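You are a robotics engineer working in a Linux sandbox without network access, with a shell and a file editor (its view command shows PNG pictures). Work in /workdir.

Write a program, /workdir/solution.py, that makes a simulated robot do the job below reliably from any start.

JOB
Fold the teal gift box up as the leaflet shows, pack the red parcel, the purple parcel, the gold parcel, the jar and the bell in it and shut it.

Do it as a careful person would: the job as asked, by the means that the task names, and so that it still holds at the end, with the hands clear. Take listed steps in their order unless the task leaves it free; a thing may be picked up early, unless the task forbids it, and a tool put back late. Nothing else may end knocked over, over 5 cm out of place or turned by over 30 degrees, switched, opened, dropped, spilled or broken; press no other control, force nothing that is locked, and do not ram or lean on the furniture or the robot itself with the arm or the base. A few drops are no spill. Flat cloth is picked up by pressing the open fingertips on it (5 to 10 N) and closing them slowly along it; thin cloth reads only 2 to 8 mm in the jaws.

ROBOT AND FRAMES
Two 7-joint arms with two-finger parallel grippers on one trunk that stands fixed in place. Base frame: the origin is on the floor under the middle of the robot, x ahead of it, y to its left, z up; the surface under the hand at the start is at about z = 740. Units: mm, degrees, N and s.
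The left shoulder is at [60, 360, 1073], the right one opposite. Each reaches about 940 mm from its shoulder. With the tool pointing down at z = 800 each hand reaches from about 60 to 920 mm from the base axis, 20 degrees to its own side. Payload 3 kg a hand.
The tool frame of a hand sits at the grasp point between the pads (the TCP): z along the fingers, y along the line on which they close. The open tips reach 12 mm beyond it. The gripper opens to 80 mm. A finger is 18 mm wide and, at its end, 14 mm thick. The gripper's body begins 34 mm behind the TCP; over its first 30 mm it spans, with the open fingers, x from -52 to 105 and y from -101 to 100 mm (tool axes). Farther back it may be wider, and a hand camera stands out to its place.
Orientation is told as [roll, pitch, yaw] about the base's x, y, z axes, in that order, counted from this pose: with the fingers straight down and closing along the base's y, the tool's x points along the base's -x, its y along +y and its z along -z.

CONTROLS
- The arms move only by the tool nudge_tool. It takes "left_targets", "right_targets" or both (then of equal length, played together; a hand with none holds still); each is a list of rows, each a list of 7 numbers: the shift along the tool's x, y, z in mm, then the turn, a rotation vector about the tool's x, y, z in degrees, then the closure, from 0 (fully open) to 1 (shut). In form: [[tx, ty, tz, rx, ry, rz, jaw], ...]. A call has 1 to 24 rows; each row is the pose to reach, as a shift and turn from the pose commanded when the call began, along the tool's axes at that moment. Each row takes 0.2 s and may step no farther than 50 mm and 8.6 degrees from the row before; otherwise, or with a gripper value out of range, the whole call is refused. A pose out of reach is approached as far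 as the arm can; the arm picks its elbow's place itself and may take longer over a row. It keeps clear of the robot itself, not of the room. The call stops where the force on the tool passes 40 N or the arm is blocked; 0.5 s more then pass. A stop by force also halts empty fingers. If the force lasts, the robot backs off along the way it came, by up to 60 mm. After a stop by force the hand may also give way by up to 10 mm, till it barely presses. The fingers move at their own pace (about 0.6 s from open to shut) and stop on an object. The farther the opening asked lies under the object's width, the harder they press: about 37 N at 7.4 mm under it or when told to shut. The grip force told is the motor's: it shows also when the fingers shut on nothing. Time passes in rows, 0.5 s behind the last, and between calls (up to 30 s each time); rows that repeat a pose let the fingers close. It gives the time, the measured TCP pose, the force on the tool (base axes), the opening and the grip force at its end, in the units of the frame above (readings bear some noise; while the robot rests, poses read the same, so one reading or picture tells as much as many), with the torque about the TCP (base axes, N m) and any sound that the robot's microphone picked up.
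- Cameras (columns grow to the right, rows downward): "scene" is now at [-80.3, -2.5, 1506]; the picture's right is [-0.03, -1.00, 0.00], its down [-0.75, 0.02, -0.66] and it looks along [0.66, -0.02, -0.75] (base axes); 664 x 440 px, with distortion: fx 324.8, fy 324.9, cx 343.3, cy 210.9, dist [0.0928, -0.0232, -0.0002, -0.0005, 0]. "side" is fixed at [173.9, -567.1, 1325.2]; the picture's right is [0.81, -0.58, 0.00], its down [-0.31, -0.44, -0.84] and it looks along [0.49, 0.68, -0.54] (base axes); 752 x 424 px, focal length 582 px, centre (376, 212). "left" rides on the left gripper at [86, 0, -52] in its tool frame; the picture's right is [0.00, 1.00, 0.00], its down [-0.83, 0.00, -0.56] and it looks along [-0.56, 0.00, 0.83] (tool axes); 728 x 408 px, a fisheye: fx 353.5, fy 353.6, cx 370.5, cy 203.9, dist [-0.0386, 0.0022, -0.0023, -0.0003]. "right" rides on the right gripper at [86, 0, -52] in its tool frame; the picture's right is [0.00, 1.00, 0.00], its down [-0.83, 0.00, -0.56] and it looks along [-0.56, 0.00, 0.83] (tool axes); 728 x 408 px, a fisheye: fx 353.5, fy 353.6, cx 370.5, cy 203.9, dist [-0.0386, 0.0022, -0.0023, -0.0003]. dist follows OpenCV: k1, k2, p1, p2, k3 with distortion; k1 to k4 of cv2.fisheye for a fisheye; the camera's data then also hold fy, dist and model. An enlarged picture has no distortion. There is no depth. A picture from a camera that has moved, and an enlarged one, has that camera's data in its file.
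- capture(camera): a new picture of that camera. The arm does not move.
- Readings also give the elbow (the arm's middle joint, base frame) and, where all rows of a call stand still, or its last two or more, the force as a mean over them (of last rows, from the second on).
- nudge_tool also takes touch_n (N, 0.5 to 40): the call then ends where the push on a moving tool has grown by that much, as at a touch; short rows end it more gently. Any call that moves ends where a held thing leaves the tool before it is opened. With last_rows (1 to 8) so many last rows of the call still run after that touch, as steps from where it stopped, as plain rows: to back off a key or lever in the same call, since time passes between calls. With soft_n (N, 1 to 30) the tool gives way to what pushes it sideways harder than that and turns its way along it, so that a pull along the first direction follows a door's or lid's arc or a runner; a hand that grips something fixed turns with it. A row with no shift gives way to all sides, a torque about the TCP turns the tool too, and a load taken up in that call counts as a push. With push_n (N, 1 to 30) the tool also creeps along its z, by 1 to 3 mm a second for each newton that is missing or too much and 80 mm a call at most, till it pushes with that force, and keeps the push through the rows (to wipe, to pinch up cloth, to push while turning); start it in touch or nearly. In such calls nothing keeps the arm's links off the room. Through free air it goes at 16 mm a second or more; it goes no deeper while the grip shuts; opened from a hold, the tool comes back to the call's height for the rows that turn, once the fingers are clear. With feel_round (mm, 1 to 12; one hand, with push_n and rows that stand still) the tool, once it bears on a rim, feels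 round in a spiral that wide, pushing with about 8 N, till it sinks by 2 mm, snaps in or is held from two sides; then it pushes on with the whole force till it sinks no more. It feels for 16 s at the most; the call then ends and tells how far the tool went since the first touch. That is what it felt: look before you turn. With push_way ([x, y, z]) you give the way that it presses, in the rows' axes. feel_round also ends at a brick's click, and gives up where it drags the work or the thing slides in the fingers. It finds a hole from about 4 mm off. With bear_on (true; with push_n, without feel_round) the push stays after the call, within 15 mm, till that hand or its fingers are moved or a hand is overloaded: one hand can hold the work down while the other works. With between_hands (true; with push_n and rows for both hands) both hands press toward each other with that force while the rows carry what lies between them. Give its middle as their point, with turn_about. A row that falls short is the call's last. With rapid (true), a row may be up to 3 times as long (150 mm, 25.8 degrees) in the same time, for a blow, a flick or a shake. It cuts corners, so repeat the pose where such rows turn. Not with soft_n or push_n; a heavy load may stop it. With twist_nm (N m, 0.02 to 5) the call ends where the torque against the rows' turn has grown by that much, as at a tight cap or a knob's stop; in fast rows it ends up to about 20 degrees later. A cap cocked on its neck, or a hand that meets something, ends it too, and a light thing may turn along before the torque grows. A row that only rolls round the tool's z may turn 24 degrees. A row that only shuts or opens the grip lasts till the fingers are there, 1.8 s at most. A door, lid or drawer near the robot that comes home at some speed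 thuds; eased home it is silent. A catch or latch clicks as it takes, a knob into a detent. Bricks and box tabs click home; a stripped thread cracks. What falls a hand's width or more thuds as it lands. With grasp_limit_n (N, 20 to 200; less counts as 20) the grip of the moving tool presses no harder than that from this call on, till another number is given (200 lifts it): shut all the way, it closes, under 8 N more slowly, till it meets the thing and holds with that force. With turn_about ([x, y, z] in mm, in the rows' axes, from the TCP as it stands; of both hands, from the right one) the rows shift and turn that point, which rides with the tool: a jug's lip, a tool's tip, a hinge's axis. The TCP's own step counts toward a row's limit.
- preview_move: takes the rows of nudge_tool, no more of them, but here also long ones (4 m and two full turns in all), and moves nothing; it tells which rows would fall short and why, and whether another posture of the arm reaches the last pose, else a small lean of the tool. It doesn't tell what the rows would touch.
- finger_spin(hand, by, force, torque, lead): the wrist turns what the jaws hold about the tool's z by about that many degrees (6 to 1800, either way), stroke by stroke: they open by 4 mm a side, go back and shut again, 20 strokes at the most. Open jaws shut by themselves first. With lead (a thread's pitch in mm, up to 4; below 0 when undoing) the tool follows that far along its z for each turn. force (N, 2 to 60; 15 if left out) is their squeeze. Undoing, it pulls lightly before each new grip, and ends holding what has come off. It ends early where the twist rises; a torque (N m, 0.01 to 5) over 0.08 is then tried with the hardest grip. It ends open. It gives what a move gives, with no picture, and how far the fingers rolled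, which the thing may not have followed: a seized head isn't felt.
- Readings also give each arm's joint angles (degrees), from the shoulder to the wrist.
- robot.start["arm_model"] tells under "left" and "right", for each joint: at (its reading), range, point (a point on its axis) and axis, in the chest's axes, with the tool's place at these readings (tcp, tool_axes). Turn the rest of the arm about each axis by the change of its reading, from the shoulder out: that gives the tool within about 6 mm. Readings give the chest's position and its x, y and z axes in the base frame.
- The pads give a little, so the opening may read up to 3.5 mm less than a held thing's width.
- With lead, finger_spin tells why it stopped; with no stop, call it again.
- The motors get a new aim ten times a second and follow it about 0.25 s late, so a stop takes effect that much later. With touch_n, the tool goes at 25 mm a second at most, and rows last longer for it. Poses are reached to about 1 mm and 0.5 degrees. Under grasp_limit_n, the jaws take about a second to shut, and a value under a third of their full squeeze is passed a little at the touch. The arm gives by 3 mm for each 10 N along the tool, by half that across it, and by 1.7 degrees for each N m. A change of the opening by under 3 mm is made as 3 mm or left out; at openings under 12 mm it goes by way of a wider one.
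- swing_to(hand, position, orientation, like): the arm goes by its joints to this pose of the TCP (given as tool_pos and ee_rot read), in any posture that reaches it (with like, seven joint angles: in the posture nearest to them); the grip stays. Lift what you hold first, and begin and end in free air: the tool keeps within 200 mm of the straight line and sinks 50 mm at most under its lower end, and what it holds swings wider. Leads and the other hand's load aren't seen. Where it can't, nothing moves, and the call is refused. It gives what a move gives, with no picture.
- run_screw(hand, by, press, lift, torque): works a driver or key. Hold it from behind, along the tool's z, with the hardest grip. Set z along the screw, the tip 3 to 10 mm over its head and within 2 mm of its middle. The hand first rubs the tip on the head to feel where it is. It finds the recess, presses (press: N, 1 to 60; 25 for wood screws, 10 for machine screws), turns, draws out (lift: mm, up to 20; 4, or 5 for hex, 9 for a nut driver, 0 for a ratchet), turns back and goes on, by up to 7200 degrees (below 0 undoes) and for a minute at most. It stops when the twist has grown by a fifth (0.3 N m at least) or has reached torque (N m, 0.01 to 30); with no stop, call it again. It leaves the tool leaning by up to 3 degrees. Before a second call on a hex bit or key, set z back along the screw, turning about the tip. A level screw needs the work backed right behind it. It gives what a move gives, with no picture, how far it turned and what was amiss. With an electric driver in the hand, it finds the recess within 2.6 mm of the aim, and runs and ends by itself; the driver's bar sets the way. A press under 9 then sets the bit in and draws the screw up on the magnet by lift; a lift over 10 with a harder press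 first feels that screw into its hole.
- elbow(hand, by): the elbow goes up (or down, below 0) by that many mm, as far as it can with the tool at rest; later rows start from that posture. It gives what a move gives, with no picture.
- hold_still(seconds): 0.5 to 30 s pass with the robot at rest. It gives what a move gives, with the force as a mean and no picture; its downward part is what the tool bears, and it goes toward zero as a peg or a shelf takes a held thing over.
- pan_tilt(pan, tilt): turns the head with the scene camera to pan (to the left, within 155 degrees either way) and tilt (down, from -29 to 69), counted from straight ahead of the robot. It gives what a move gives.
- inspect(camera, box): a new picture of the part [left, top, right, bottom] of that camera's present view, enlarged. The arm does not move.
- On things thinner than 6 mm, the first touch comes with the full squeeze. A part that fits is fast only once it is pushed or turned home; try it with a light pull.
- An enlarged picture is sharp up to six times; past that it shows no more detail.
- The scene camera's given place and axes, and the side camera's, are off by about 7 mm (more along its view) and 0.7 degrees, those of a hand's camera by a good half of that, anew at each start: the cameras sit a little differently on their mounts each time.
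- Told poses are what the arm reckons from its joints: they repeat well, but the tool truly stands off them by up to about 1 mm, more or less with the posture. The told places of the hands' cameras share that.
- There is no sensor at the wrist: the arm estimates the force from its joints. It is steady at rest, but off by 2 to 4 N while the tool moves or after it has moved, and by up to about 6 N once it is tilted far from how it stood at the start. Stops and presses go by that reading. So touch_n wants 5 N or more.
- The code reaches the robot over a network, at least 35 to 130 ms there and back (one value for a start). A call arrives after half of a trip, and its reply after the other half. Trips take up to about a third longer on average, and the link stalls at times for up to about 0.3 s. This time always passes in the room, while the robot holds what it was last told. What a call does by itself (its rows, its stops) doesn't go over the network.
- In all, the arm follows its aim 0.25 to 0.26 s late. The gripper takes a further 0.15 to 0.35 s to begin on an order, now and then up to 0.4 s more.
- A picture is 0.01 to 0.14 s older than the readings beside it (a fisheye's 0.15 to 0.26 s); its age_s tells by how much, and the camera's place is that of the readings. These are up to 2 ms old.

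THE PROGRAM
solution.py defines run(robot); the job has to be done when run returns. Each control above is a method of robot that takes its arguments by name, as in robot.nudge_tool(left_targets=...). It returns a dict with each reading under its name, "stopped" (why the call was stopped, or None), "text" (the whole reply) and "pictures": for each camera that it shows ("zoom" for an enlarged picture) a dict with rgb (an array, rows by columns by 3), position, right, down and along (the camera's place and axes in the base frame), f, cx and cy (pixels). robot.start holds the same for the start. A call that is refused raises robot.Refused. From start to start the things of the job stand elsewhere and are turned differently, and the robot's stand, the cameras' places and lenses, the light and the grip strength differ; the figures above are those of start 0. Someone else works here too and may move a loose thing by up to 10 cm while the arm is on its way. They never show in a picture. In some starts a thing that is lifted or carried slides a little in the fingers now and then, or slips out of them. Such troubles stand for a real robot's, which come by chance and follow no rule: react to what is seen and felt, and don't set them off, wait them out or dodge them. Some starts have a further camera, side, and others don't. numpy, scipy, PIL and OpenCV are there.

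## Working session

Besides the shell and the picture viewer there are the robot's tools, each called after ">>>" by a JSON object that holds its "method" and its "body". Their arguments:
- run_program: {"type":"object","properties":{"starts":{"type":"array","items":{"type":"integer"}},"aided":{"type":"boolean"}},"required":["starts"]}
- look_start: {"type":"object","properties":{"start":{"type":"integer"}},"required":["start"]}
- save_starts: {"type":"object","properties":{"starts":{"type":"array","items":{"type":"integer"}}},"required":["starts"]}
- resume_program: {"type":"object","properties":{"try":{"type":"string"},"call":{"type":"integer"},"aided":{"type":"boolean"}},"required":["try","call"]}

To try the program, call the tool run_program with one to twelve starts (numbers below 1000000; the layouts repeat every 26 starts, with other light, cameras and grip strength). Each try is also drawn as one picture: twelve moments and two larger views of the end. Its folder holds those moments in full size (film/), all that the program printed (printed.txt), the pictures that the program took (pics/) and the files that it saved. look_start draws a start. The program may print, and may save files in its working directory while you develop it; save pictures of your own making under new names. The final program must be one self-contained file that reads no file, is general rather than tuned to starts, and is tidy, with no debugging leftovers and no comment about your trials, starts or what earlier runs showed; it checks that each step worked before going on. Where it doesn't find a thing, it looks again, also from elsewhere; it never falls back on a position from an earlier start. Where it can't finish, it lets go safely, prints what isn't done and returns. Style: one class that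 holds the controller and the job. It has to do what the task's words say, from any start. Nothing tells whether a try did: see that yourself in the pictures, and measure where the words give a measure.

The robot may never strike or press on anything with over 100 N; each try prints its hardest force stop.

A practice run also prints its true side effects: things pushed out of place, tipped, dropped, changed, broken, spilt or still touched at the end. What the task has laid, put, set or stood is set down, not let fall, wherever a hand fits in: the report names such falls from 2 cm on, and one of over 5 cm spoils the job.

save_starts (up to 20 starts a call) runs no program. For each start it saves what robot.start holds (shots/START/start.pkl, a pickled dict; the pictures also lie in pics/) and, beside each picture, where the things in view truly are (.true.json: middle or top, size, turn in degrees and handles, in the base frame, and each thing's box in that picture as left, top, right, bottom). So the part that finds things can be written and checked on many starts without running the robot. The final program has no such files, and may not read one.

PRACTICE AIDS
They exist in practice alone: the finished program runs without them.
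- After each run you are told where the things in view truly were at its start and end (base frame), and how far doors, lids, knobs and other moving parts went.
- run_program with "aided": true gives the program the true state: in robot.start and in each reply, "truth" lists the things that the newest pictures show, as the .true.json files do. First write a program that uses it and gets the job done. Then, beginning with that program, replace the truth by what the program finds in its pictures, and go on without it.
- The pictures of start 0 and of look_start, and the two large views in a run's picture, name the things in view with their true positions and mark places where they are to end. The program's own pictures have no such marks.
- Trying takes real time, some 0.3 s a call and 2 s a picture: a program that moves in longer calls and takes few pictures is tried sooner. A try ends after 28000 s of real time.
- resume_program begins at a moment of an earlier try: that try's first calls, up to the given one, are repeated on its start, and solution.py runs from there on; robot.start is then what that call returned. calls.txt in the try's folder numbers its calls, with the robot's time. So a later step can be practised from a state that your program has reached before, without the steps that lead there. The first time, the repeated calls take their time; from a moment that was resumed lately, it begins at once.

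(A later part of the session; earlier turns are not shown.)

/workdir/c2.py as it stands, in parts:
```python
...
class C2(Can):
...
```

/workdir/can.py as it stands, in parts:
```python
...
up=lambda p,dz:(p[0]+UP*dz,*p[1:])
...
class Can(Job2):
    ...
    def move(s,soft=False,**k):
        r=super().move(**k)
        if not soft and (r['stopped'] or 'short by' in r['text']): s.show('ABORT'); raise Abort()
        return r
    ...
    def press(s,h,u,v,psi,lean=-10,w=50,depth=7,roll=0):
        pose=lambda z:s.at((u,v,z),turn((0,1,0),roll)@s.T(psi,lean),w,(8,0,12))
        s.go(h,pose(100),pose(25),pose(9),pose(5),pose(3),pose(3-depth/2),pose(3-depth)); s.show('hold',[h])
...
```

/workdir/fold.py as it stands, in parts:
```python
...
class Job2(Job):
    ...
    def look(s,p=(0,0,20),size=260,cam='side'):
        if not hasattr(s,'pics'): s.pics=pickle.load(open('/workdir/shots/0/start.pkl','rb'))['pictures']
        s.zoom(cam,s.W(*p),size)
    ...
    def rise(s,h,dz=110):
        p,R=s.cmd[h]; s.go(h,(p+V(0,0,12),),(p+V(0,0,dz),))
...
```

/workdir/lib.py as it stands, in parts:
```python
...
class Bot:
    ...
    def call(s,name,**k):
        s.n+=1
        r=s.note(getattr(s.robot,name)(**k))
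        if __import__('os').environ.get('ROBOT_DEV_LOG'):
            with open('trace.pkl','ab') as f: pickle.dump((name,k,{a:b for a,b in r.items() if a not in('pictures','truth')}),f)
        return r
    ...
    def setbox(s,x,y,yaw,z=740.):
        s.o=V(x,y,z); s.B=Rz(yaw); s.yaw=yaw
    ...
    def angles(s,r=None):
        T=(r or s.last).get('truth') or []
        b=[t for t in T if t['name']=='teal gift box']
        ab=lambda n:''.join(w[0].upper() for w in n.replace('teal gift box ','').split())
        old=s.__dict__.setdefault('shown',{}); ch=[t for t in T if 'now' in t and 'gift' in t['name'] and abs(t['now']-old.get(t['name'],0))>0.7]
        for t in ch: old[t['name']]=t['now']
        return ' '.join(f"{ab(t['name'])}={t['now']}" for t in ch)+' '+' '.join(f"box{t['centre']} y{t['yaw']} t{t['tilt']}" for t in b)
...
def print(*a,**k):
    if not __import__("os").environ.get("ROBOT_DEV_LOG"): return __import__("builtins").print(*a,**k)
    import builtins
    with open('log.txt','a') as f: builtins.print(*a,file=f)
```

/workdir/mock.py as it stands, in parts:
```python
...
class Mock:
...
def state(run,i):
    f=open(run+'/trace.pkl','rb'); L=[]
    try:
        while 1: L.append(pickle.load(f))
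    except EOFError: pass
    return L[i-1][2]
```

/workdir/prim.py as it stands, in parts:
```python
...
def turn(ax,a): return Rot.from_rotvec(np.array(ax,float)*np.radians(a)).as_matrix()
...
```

```bash
cd /workdir
cat > c3.py <<'E'
from c2 import *
class C3(C2):
    def locate(s,lid=False):
        t=s.truth['teal gift box']; s.setbox(*t['centre'][:2],t['yaw'])
        if lid: s.o=s.o+s.B@V(0,74.2*(cos(t['tilt'])-1),0)
    def back(s,x,ur=60,ul=-70):
        RR=s.T(180,-8); RL=s.T(0,-10); sy=np.sign(RL[1,1])
        wall=lambda z,w,t=0:s.at((ur,-70.6,z),turn((1,0,0),t)@RR,w,(0,0,12))
        s.go('right',wall(14,30),wall(12,0),wall(12,0)); s.show('pinch',['right'])
        s.o[0]=x
        s.go('right',wall(30,0,2.5),wall(30,0,2.5),step=10); s.show('up',['right'])
        ledge=lambda v,z:s.at((ul,v,z),RL,80,(0,sy*40,-6))
        s.go('left',ledge(312,130),ledge(312,50),ledge(312,24),ledge(300,24),ledge(287,24),ledge(287,38)); s.show('hook')
        def B(a,out=0):
            if a<66: return ledge(74.2+213*cos(a)+(1.5+out)*sin(a),1.5+213*sin(a)-(1.5+out)*cos(a))
            return s.at((ul,74.2+198*cos(a)+(1.5+out)*sin(a),1.5+198*sin(a)-(1.5+out)*cos(a)),RL,80,(0,sy*40,12))
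        s.move(right=[wall(20,0,1),wall(11,0)],left=[B(11),B(13)]); s.show('down')
        s.go('left',*[B(a) for a in np.linspace(19,62,8)]); s.show('62')
        s.go('left',*[B(a) for a in (69,76,83,89,95,100)]); s.show('100')
        s.call('hold_still',seconds=2)
        def F(a,w,t=0,dz=0,r=14):
            return s.at(V(ul,74.2+183.3*cos(a),1.5+183.3*sin(a)+dz)+V(0,-sin(t),cos(t))*r,turn((1,0,0),t)@RL,w,(0,0,12))
        s.go('left',F(96,80),F(96,0),F(96,0),F(96,0)); s.show('flap')
        s.go('left',*[F(a,0) for a in (88,80,72)]); s.show('72')
        s.go('right',wall(11,40),wall(11,40),up(wall(11,40),60),s.at((200,-70,130),RR,40)); s.show('off')
        s.go('left',*[F(a,0) for a in np.linspace(64,0,9)],F(0,0,0,-1)); s.show('flat')
        s.go('left',F(0,0,28,-1),turn=5); s.show('twist'); s.call('hold_still',seconds=1)
        s.go('left',F(0,0,-12),F(0,40,-12),up(F(0,40,0),60)); s.show('rel')
    def over(s,h,H,e,L,a0,R,top=158,dwell=6):
        H=V(*H); e=V(*e); sy=np.sign(R[:,1]@e)
        def push(a,out=0):
            c=2+max(0,a-135)/10-out
            if a<90: r,z=L*cos(a)+1.5*sin(a),1.5+L*sin(a)-1.5*cos(a)-9
            else: r,z=(L-9)*cos(a)+1.5*sin(a),1.5+(L-9)*sin(a)-1.5*cos(a)
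            if a>90: z-=c*sin(a-90); c*=cos(a-90)
            return s.at(H+e*(r-c)+UP*z,R,0,(0,-sy*(13 if a<90 else 10),12))
        s.go(h,up(push(a0,16),60),push(a0,16),push(a0,5),*[push(a) for a in np.linspace(a0,136,10)]); s.show('136',[h])
        s.go(h,*[push(a) for a in np.linspace(141,top,4)]); s.show('top',[h])
        s.call('hold_still',seconds=dwell); s.show('held',[h])
        s.go(h,push(140),push(120),push(102),push(92,3),push(90,14),up(push(90,14),70)); s.show('rel',[h])
    def crease(s,h,H,e,L,R1,P=22,D=10,tilt=10):
        H=V(*H); e=V(*e); ax=np.cross(UP,e); sy=np.sign(R1[:,1]@e); k=L/44.5
        def inner(z,w,phi,wc=None): return s.at(H-e*D+UP*z,turn(ax,-phi)@R1,w if wc is None else wc,(0,-sy*(w/2+9),12))
        def show(t): print('  ',t,s.tip(h,(0,sy*s.wd(h)/2,12))[::2],f"{np.degrees(np.arcsin(sy*s.R(h)[2,1])):.1f} F{(s.B.T@s.F(h))[::2]} w{s.wd(h)} g{s.g(h)} t{s.last['time_s']}",s.angles())
        w=L+6.5; wc=L-.5
        s.go(h,*[inner(z,w,-2) for z in (70,30,12,7,5,3.5,2,0,-2)]); show('touch')
        zt=s.tip(h,(0,-sy*(w/2+9),12))[2]; zi=zt-P/np.clip(s.F(h)[2]/(zt+2),1.8,3)
        s.go(h,inner(zt+.3,w,-2),inner(zt+.3,(w+wc)/2,-2,wc),inner(zt+.3,wc,-2))
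        s.go(h,inner(zi,wc,-2),inner(zi,wc,-2,wc-3.2),step=4); wc-=3.2; show('sq')
        for i in range(2):
            if s.g(h)>12: break
            wc-=3.2; s.go(h,(None,None,J(wc))); show('sq')
        w=s.wd(h)+1; z0=s.tip(h,(0,sy*s.wd(h)/2,12))[2]; top=31 if L>40 else 29.5
        s.go(h,inner(zi,w,top,wc),turn=2.5); show('top'); w=s.wd(h); W=L+10
        s.call('hold_still',seconds=2)
        s.go(h,inner(zt,w,top,wc),inner(zt+2,w+4,top,W),inner(zt+2,W,top),inner(zt+8,W,0)); show('back')
        def outer(r,z,phi,w,wc=None): return s.at(H+e*(L-r)+UP*z,turn(ax,-phi)@R1,w if wc is None else wc,(0,sy*w/2,12))
        z=z0+2.2; w=28*k
        s.go(h,outer(-5.5,z+10,-tilt,W),outer(-3.5,z+5,-tilt,W-10,w),outer(-1.5,z+2,-tilt,w),outer(1.5,z+.5,-tilt,w),outer(5.5,z,-tilt,w),outer(9.5,z,-tilt,w),outer(12.5,z,-tilt,w)); show('under')
        s.go(h,*[outer(12.5,z,-tilt,x*k,0) for x in (26,23,22,20)]); show('shut')
        s.go(h,*[outer(r,z+dz*k,t,x*k,0) for r,dz,t,x in ((12.5,4,-tilt,16),(12.5,9,-tilt,13),(12.5,15,-tilt,10),(14,21,-8,8),(16,26,-4,6),(19,30,0,6))]); show('0')
        psi=np.clip((s.wd(h)-2.6)*11,0,40)
        s.go(h,outer(L-10,.92*L,psi,5,0),turn=4,step=4); show(f'turn {psi:.0f}')
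        s.call('hold_still',seconds=1)
        s.go(h,outer(L-10,.92*L,psi,5,50),outer(L-35,L+5,psi/2,50),outer(L-40,L+50,0,50)); show('open')
E
cat > solution.py <<'E'
import sys,os; sys.path.insert(0,'/workdir'); os.environ['ROBOT_DEV_LOG']='1'
from c3 import *
def run(robot):
    try: main(C3(robot))
    except Abort: pass
def main(s):
    s.locate()
    s.back(460); s.locate(True); s.look((0,150,50),220)
    s.go('right',s.at((200,190,150),s.T(180,-10),60))
    s.press('right',70,190,180,w=60,depth=8); s.locate(True)
    s.over('left',(-50,257.5,0),(0,1,0),36.5,62,s.T(0,-10),top=168); s.locate(True)
    s.rise('right',90); s.go('right',s.at((260,150,150),s.T(180,-10),60)); s.locate(True)
    s.crease('left',(-116.4,200,0),(-1,0,0),34.5,s.T(-90)); s.locate(True)
    s.press('right',55,195,180,w=50); s.locate(True)
    s.over('left',(-116.4,200,0),(-1,0,0),34.5,45,s.T(-90),top=155); s.locate(True)
    s.rise('right',90); s.go('left',s.at((-260,150,150),s.T(0,-10),50))
    s.crease('right',(116.4,200,0),(1,0,0),34.5,s.T(270)); s.locate(True)
    s.press('left',-55,195,0,w=50); s.locate(True)
    s.over('right',(116.4,200,0),(1,0,0),34.5,45,s.T(270),top=155); s.locate(True)
    s.rise('left',90); s.look((0,150,50),220)
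E
cat > /tmp/t3.py <<'E'
import sys; sys.path.insert(0,'/workdir')
from mock import *
import builtins,solution,c3,c2,can,fold,lib
for m in (c3,c2,lib,can,fold): m.print=lambda *a,**k:None
r=Mock(0,state('/workdir/runs/050_start0',17),True); s=c3.C3(r); s.look=lambda *a:None; s.setbox(481,191,-90); s.locate=lambda *a:None
def show(t,*a):
    builtins.print(t,[l[1] for l in r.log],min([l[3] for l in r.log]or[0]),'err',max([l[2] for l in r.log]or[0]),'dq',max([l[4] for l in r.log]or[0])); r.log.clear()
s.show=show
solution.main(s)
E
python /tmp/t3.py
```

```text
Traceback (most recent call last):
  File "/tmp/t3.py", line 5, in <module>
    r=Mock(0,state('/workdir/runs/050_start0',17),True); s=c3.C3(r); s.look=lambda *a:None; s.setbox(481,191,-90); s.locate=lambda *a:None
  File "/workdir/mock.py", line 10, in __init__
    s.q={h:np.radians(st[h+'_joint angles']) for h in s.arm}; s.w={h:st[h+'_gripper_width'] for h in s.arm}
                      ~~^^^^^^^^^^^^^^^^^^^
KeyError: 'left_joint angles'
```

```bash
cd /workdir && ls
```

```text
__pycache__
arm.py
c2.py
c3.py
can.py
fold.py
lib.py
m
mock.py
p
pics
prim.py
q
runs
shots
solution.py
start0
tools
view
```

```bash
cd /workdir && cat lib.py prim.py fold.py
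```

```text
import numpy as np, cv2, json, pickle, time
from scipy.spatial.transform import Rotation as Rot
np.set_printoptions(precision=1,suppress=True,linewidth=200)
R0=np.diag([-1.,1,-1])
def rot(rpy): return Rot.from_euler('xyz',rpy,degrees=True).as_matrix()@R0
def rpy_of(R): return Rot.from_matrix(R@R0).as_euler('xyz',degrees=True)
def Rx(a): return Rot.from_euler('x',a,degrees=True).as_matrix()
def Ry(a): return Rot.from_euler('y',a,degrees=True).as_matrix()
def Rz(a): return Rot.from_euler('z',a,degrees=True).as_matrix()
def V(*a): return np.array(a,float)
def split(R,h):
    up=-R[:,2]; ax=np.cross([0,0,1.],up); n=np.linalg.norm(ax); tilt=ax/max(n,1e-9)*np.degrees(np.arctan2(n,up[2]))
    M=Rot.from_rotvec(-tilt,degrees=True).as_matrix()@R@R0; mid=-60 if h=='left' else 70
    return V(tilt[0],tilt[1],(np.degrees(np.arctan2(M[1,0],M[0,0]))-mid+180)%360-180+mid)
def join(a): return Rot.from_rotvec([a[0],a[1],0],degrees=True).as_matrix()@Rz(a[2])@R0
class Bot:
    def __init__(s,robot):
        s.robot=robot; s.last=robot.start; s.cmd={}; s.jaw={}; s.truth={}; s.n=0
        s.note(robot.start)
        for h in ('left','right'):
            s.sync(h); s.jaw[h]=float(np.clip(1-s.last[h+'_gripper_width']/80,0,1))
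    def note(s,r):
        if 'left_tool_pos' in r: s.last=r
        for t in r.get('truth') or []: s.truth[t['name'].replace('teal gift box ','')]=t
        return r
    def call(s,name,**k):
        s.n+=1
        r=s.note(getattr(s.robot,name)(**k))
        if __import__('os').environ.get('ROBOT_DEV_LOG'):
            with open('trace.pkl','ab') as f: pickle.dump((name,k,{a:b for a,b in r.items() if a not in('pictures','truth')}),f)
        return r
    def pos(s,h): return np.array(s.last[h+'_tool_pos'],float)
    def R(s,h): return rot(s.last[h+'_ee_rot'])
    def F(s,h): return np.array(s.last[h+'_wrist_force'],float)
    def sync(s,h): s.cmd[h]=(s.pos(h),s.R(h))
    def swing(s,h,p,R,**k):
        r=s.call('swing_to',hand=h,position=list(map(float,p)),orientation=list(map(float,rpy_of(R))),**k)
        s.cmd[h]=(np.array(p,float),R); return r
    def move(s,left=None,right=None,step=40,turn=8,**k):
        ways={h:w for h,w in (('left',left),('right',right)) if w is not None}
        n=len(next(iter(ways.values())))
        cur={h:(*s.cmd[h],s.jaw[h]) for h in ways}; rows={h:[] for h in ways}
        for i in range(n):
            tgt={}; m=1; dec={}
            for h,w in ways.items():
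                p,R,j=(list(w[i])+[None]*3)[:3]; c=cur[h]
                t=tgt[h]=(c[0] if p is None else np.array(p,float),c[1] if R is None else R,c[2] if j is None else j)
                dec[h]=a,b=split(c[1],h),split(t[1],h)
                m=max(m,int(np.ceil(np.linalg.norm(t[0]-c[0])/step-1e-6)),int(np.ceil(np.linalg.norm(a-b)/turn*1.02-1e-6)))
            for h,t in tgt.items():
                c=cur[h]; a,b=dec[h]
                for q in range(1,m+1):
                    f=q/m; rows[h].append((c[0]+f*(t[0]-c[0]),join(a+f*(b-a)),t[2]))
                cur[h]=t
        N=len(next(iter(rows.values())))
        i=0
        while i<N:
            e=min(N,i+24)
            for h in ways:
                while np.degrees(Rot.from_matrix(s.cmd[h][1].T@rows[h][e-1][1]).magnitude())>170: e-=1
            args={}
            for h in ways:
                p0,Rr=s.cmd[h]
                args[h+'_targets']=[[*map(float,Rr.T@(p-p0)),*map(float,Rot.from_matrix(Rr.T@R).as_rotvec(degrees=True)),float(j)] for p,R,j in rows[h][i:e]]
            r=s.call('nudge_tool',**args,**k)
            for h in ways:
                s.cmd[h]=rows[h][e-1][:2]; s.jaw[h]=rows[h][e-1][2]
            if r['stopped']:
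                print('  stopped:',r['stopped'].split(';')[0][:150])
                for h in ways: s.sync(h)
                return r
            i=e
        return r
    def go(s,h,*w,**k): return s.move(**{h:list(w)},**k)
    def setbox(s,x,y,yaw,z=740.):
        s.o=V(x,y,z); s.B=Rz(yaw); s.yaw=yaw
    def W(s,u,v,w): return s.o+s.B@V(u,v,w)
    def loc(s,p): return s.B.T@(np.array(p)-s.o)
    def O(s,yaw=0,ru=0,rv=0): return s.B@Ry(rv)@Rx(ru)@Rz(yaw)@R0
    def show(s,tag='',hands=('left','right')):
        t=' | '.join(f"{h[0]} {s.loc(s.pos(h))} F{s.B.T@s.F(h)} w{s.last[h+'_gripper_width']} j{[int(s.last[h+'_joint angles'][i]) for i in (2,4,5,6)]}" for h in hands)
        snd=[l for l in s.last['text'].split('\n') if 'sound' in l or 'heard' in l]
        print(f'#{s.n} {tag}: {t} || {s.angles()}',*snd)
    def angles(s,r=None):
        T=(r or s.last).get('truth') or []
        b=[t for t in T if t['name']=='teal gift box']
        ab=lambda n:''.join(w[0].upper() for w in n.replace('teal gift box ','').split())
        old=s.__dict__.setdefault('shown',{}); ch=[t for t in T if 'now' in t and 'gift' in t['name'] and abs(t['now']-old.get(t['name'],0))>0.7]
        for t in ch: old[t['name']]=t['now']
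        return ' '.join(f"{ab(t['name'])}={t['now']}" for t in ch)+' '+' '.join(f"box{t['centre']} y{t['yaw']} t{t['tilt']}" for t in b)
    def zoom(s,cam,p,size,pic=None):
        pic=pic or s.pics[cam]
        c=project(pic,np.array([p]))[0]; d=np.linalg.norm(np.array(p)-pic['position']); h=size/d*pic['f']/2
        H,W=pic['rgb'].shape[:2]
        box=[int(max(0,c[0]-h*W/H)),int(max(0,c[1]-h)),int(min(W,c[0]+h*W/H)),int(min(H,c[1]+h))]
        return s.call('inspect',camera=cam,box=box)
def project(pic,P):
    A=np.array([pic['right'],pic['down'],pic['along']]); c=(np.asarray(P,float)-pic['position'])@A.T
    x,y=c[...,0]/c[...,2],c[...,1]/c[...,2]; m=pic.get('model')
    if m=='fisheye':
        r=np.hypot(c[...,0],c[...,1])+1e-9; th=np.arctan2(r,c[...,2]); k=pic['dist']; t2=th*th
        d=th*(1+t2*(k[0]+t2*(k[1]+t2*(k[2]+t2*k[3])))); x,y=d*c[...,0]/r,d*c[...,1]/r
    elif m=='radial':
        k1,k2,p1,p2,k3=pic['dist']; r2=x*x+y*y; g=1+r2*(k1+r2*(k2+r2*k3))
        x,y=x*g+2*p1*x*y+p2*(r2+2*x*x),y*g+p1*(r2+2*y*y)+2*p2*x*y
    return np.stack([pic['f']*x+pic['cx'],pic.get('fy',pic['f'])*y+pic['cy']],-1)
def loadpic(path):
    p=json.load(open(path.replace('.png','.json')))
    for k in ('position','right','down','along'): p[k]=np.array(p[k])
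    p['rgb']=cv2.imread(path)[:,:,::-1].copy(); return p
def print(*a,**k):
    if not __import__("os").environ.get("ROBOT_DEV_LOG"): return __import__("builtins").print(*a,**k)
    import builtins
    with open('log.txt','a') as f: builtins.print(*a,file=f)
from lib import *
sin=lambda a:np.sin(np.radians(a)); cos=lambda a:np.cos(np.radians(a))
J=lambda w:float(np.clip(1-w/80,0,1))
UP=V(0,0,1)
def turn(ax,a): return Rot.from_rotvec(np.array(ax,float)*np.radians(a)).as_matrix()
class Job(Bot):
    def locate(s):
        t=s.truth['teal gift box']; s.setbox(*t['centre'][:2],t['yaw'])
    def ang(s,n): return s.truth[n]['now']
    def g(s,h): return s.last[h+'_grip_force']
    def T(s,psi,lean=0,roll=0): return Rz(psi)@Ry(lean)@Rx(roll)@R0
    def at(s,p,R,w=None,off=(0,0,0)):
        return (s.W(*(V(*p)-R@V(*off))),s.B@R,None if w is None else J(w))
    def tip(s,h,off): return s.loc(s.pos(h)+s.R(h)@V(*off))
    def rock(s,h,H,e,psi,L,a0,phi1,D=9,P=25):
        H=V(*H); e=V(*e); ax=np.cross(UP,e); R1=s.T(psi); sy=np.sign(R1[:,1]@e)
        def inner(D,z,w,phi,wc): return s.at(H-e*D+UP*z,turn(ax,-phi)@R1,wc,(0,-sy*(w/2+9),12))
        wd=lambda:s.last[h+'_gripper_width']
        def show(t): print('  ',t,s.tip(h,(0,sy*wd()/2,12)),s.tip(h,(0,-sy*(wd()/2+9),12)),f"{np.degrees(np.arcsin(sy*s.R(h)[2,1])):.1f} F{s.B.T@s.F(h)} w{wd()} g{s.g(h)}",s.angles())
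        r0=L*cos(a0)+1.5*sin(a0); w=r0+3+D-9; t0=-2 if a0<4 else 0
        s.go(h,inner(D,60,w,t0,w)); s.go(h,inner(D,14,w,t0,w),step=20); s.go(h,inner(D,-2,w,t0,w),step=3); show('touch')
        zt=s.tip(h,(0,-sy*(w/2+9),12))[2]; k=np.clip(s.F(h)[2]/(zt+2),1.5,3); zi=zt-P/k
        s.go(h,inner(D,zi,w,t0,w),step=3); show(f'press k{k:.1f}')
        wc=w; phi=t0; ww=w
        while True:
            for i in range(3):
                if s.g(h)>(9 if phi==t0 else 7.5): break
                wc-=3.2; s.go(h,(None,None,J(wc))); show('sq')
                if phi>t0 and s.g(h)<4: phi1=0; break
            if phi>=phi1: break
            phi=min(phi1,phi+6); s.go(h,inner(D,zi,wd()+2,phi,wc),turn=2); show(f'ph{phi}')
        s.go(h,(None,None,J(wd()+4))); show('open')
        w=wd(); s.go(h,inner(D,8,w,phi,w),inner(D+5,10,w,phi,w+14),inner(D+5,60,w,0,w+14),step=6); show('rel')
from prim import *
L=44.5
class Job2(Job):
    def wd(s,h): return s.last[h+'_gripper_width']
    def move(s,**k):
        r=super().move(**k)
        if 'short' in r['text']:
            print('  SHORT',[l for l in r['text'].split('\n') if 'short' in l][0][:200])
            for h in ('left','right'):
                if k.get(h) and np.linalg.norm(s.pos(h)-s.cmd[h][0])>12: s.sync(h)
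        return r
    def look(s,p=(0,0,20),size=260,cam='side'):
        if not hasattr(s,'pics'): s.pics=pickle.load(open('/workdir/shots/0/start.pkl','rb'))['pictures']
        s.zoom(cam,s.W(*p),size)
    def rock(s,h,sg,D=9,P=24):
        H=V(sg*121.5,0,0); e=V(sg,0,0); ax=np.cross(UP,e); R1=s.T(-90); sy=np.sign(R1[:,1]@e)
        def inner(z,w,phi,wc): return s.at(H-e*D+UP*z,turn(ax,-phi)@R1,wc,(0,-sy*(w/2+9),12))
        def show(t): print('  ',t,s.tip(h,(0,sy*s.wd(h)/2,12)),s.tip(h,(0,-sy*(s.wd(h)/2+9),12)),f"{np.degrees(np.arcsin(sy*s.R(h)[2,1])):.1f} F{s.B.T@s.F(h)} w{s.wd(h)} g{s.g(h)}",s.angles())
        w=L+3+D-9
        s.go(h,*[inner(z,w,-2,w) for z in (70,30,12,7,5,3.5,2,0,-2)]); show('touch')
        zt=s.tip(h,(0,-sy*(w/2+9),12))[2]; k=np.clip(s.F(h)[2]/(zt+2),1.8,3); zi=zt-P/k
        wc=w-3.2
        s.go(h,inner(zi,w,-2,w),inner(zi,w,-2,wc),step=3); show(f'press k{k:.1f}')
        for i in range(4):
            if s.g(h)>11: break
            wc-=3.2; s.go(h,(None,None,J(wc))); show('sq')
        w=s.wd(h)+2
        s.go(h,*[inner(zi,w,phi,wc) for phi in (2,6,10,14,18,22,22,22,22,22)]); show('rocked'); ok=s.g(h)>3
        s.go(h,inner(zi,w,14,wc),inner(zi,w,7,wc),inner(3,w,6,w+6),inner(6,w,6,w+6),inner(12,w,6,w+6),inner(70,w,0,w+6)); show('rel')
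        return ok
    def sides(s,a0=12,top=142,w=50):
        def push(sg,a,out=0):
            c=min(5,1.75/sin(min(a,90)))-out
            if a<90: r,z=L*cos(a)+1.5*sin(a),max(3,1.5+L*sin(a)-1.5*cos(a)-7-a/45)
            else: r,z=(L-9)*cos(a)+1.5*sin(a),1.5+(L-9)*sin(a)-1.5*cos(a)
            if a>90: z-=c*sin(a-90); c*=cos(a-90)
            R=turn((0,sg,0),2)@s.T(-90*sg,-10*min(1,max(0,a-a0)/50))
            return s.at((sg*(121.5+r-c),sg*50,z),R,w,(0,w/2*np.sign(R[0,1]*sg),12))
        up=lambda p,dz:(p[0]+UP*dz,*p[1:])
        both=lambda f:s.move(left=f(1),right=f(-1))
        both(lambda sg:[up(push(sg,a0,11),dz) for dz in (90,25,8,2,0)]); s.show('down')
        both(lambda sg:[push(sg,a0,5),push(sg,a0,2),*[push(sg,a) for a in (a0,a0+3,a0+7,a0+12,30,38,46)]]); s.show('45')
        both(lambda sg:[push(sg,a) for a in np.linspace(55,top,10)]); s.show('top')
        s.call('hold_still',seconds=5); s.show('held')
        both(lambda sg:[push(sg,120),push(sg,100),push(sg,80,3),push(sg,70,6),up(push(sg,70,6),70)]); s.show('rel')
    def pinch(s,h,sg,v,lean,psi):
        R=s.T(psi,lean); P=lambda u,z,w:s.at((sg*u,v,z),R,w,(0,0,12))
        s.go(h,P(126,100,36),P(126,28,36),P(122,28,36),P(122,28,0)); s.show('pinch',[h])
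    def unpinch(s,h):
        p,R=s.cmd[h]; s.go(h,(p,R,J(36)),(p+UP*75,))
    def ear(s,h,su,sv,psi0,top=150,r=38,out=6,dwell=4):
        way=su*sv
        def P(a,back=0,z=27):
            d=V(-su*sin(a),sv*cos(a),0); m=V(su*cos(a),sv*sin(a),0)
            R=s.T(psi0+way*(a*.5-7.5)); mm=Rz(way*(a*.5-7.5+45))@V(su,0,0)
            off=V(-8.5*np.sign(R[:,0]@mm),-12*np.sign(R[:,1]@mm),12)
            return s.at(V(su*(121.5+out),sv*71,z)+d*r+m*(1.5+back),R,0,off)
        s.go(h,P(0,8,100),P(0,8),*[P(a) for a in np.linspace(5,top,11)]); s.show('ear',[h])
        s.call('hold_still',seconds=dwell)
        s.go(h,P(top-17),P(top-34),P(top-51),P(top-68,3),P(top-68,3,100)); s.show('rel',[h])
    def hold(s,h,u,v,psi,lean,w=60,depth=8):
        R=s.T(psi,lean); off=(8*np.sign(-lean),0,12)
        pose=lambda z:s.at((u,v,z),R,w,off)
        s.go(h,pose(100),pose(25),pose(9),pose(5),pose(3),pose(3-depth/2),pose(3-depth)); s.show('hold',[h])
    def rise(s,h,dz=110):
        p,R=s.cmd[h]; s.go(h,(p+V(0,0,12),),(p+V(0,0,dz),))
    def side(s,h,sg,a0=9,top=143,w=50,v=50):
        def push(a,out=0):
            c=min(7,2.6/sin(min(a,90)))-out
            if a<90: r,z=L*cos(a)+1.5*sin(a),max(3,1.5+L*sin(a)-1.5*cos(a)-5-a/22)
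            else: r,z=(L-9)*cos(a)+1.5*sin(a),1.5+(L-9)*sin(a)-1.5*cos(a)
            if a>90: z-=c*sin(a-90)/2; c*=cos(a-90)
            R=turn((0,sg,0),2)@s.T(-90,-10*min(1,max(0,a-a0)/50))
            return s.at((sg*(121.5+r-c),v,z),R,w,(0,w/2*np.sign(R[0,1]*sg),12))
        up=lambda p,dz:(p[0]+UP*dz,*p[1:])
        s.go(h,*[up(push(a0,13),dz) for dz in (90,25,8,2,0)],push(a0,7),push(a0,3),*[push(a) for a in (a0,a0+4,a0+9,a0+15,31,38,46)]); s.show('45',[h])
        s.go(h,*[push(a) for a in np.linspace(55,top,10)]); s.show('top',[h])
        s.call('hold_still',seconds=4)
        s.go(h,push(120),push(100),push(80,3),push(70,6),up(push(70,6),70)); s.show('rel',[h])
    def ear(s,h,su,sv,psi0,top=147,r=36,z=26,a0=45,dwell=4,down=4):
        way=su*sv
        def P(a,z,w): return s.at(V(su*121.5,sv*71,z)+V(-su*sin(a),sv*cos(a),0)*r,s.T(psi0+way*a),w,(0,0,12))
        def Q(z,w): return s.at(V(su*124,sv*(71+r),z),s.T(psi0+way*a0),w,(0,0,12))
        s.go(h,Q(90,40),Q(z,40),P(a0/2,z,40)[:1],P(a0,z,40),P(a0,z,0)); s.show('grip',[h])
        s.go(h,P(a0,z-down,0),*[P(a,z-down,0) for a in np.linspace(a0,top,13)[1:]]); s.show('top',[h])
        s.call('hold_still',seconds=dwell)
        s.go(h,*[P(a,z-down,0) for a in np.linspace(top,90,8)[1:]],P(90,z,0),P(90,z,24),P(90,90,24)); s.show('rel',[h])
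    def front(s,u=-38):
        s.pinch('left',1,20,-15,-90); s.locate()
        p0,R=s.cmd['left']; E=V(0,-1,0); ax=np.cross(UP,E)
        def B(a,c,tilt,zmin=4,w=80):
            z=1.5+95*sin(a)-1.5*cos(a)-5-a/20; Rr=turn(ax,-tilt)@s.T(0)
            return s.at((u,-74-95*cos(a)-1.5*sin(a)+c,max(z,zmin)),Rr,w,(0,w/2*np.sign(Rr[:,1]@E),12))
        up=lambda p,dz:(p[0]+UP*dz,*p[1:])
        s.move(left=[(p0+UP*30,)]*5,right=[up(B(5,-8,-7),dz) for dz in (90,25,8,2,0)]); s.show('down')
        s.go('right',B(5,-3,-7),B(5,2,-7),B(5,6,-7),B(9,6,-5),B(13,6,-3)); s.show('edge')
        s.move(left=[(p0+UP*20,),(p0+UP*10,),(p0-UP*1,)],right=[B(17,6,0),B(21,6,0),B(26,5,0)]); s.show('26')
        s.go('right',*[B(a,4,0) for a in np.linspace(33,95,10)]); s.show('95'); s.look()
        s.call('hold_still',seconds=2)
        s.go('right',B(80,0,0),B(65,0,0),B(50,-4,0),up(B(50,-4,0),45)); s.show('rel')
    def roll(s,u=-38,w=44):
        Rr=s.T(0); sy=np.sign(Rr[1,1])
        def A(v,z,wc=w,back=0): return s.at((u,v,z),Rr,wc,(0,sy*(w/2+back),12))
        def up(a,c=0): return A(-74-87*cos(a)-1.5*sin(a)+c,1.5+87*sin(a)-1.5*cos(a),back=10)
        s.go('right',A(-160,130,back=10),A(-160,62,back=10),*[up(a) for a in (50,60,70,80,90)]); s.show('up')
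        def over(t):   # t: angle of the inner wall past upright
            top=min(t,90)*0.8 if t<110 else 72+min(18,(t-110)*.6)
            hv,hz=-74+7*sin(top),46.5+7*cos(top)
            if t<90: return A(hv+37*sin(t)-1.5*cos(t),hz+37*cos(t)+1.5*sin(t),back=10)
            return A(hv+27*sin(t)-1.5*cos(t),hz+27*cos(t)+1.5*sin(t))
        for ts in ((10,20,30,40,50),(60,70,80,89),(98,106,114),(122,130,136)):
            s.go('right',*[over(t) for t in ts]); s.show(f'over {ts[-1]}')
        s.look()
        for wc,z in ((32,22),(20,19),(0,18)):
            s.go('right',s.at((u,-70.5,z),Rr,wc,(0,0,12))); s.show(f'w{wc} g{s.g("right")}')
        s.look()
```

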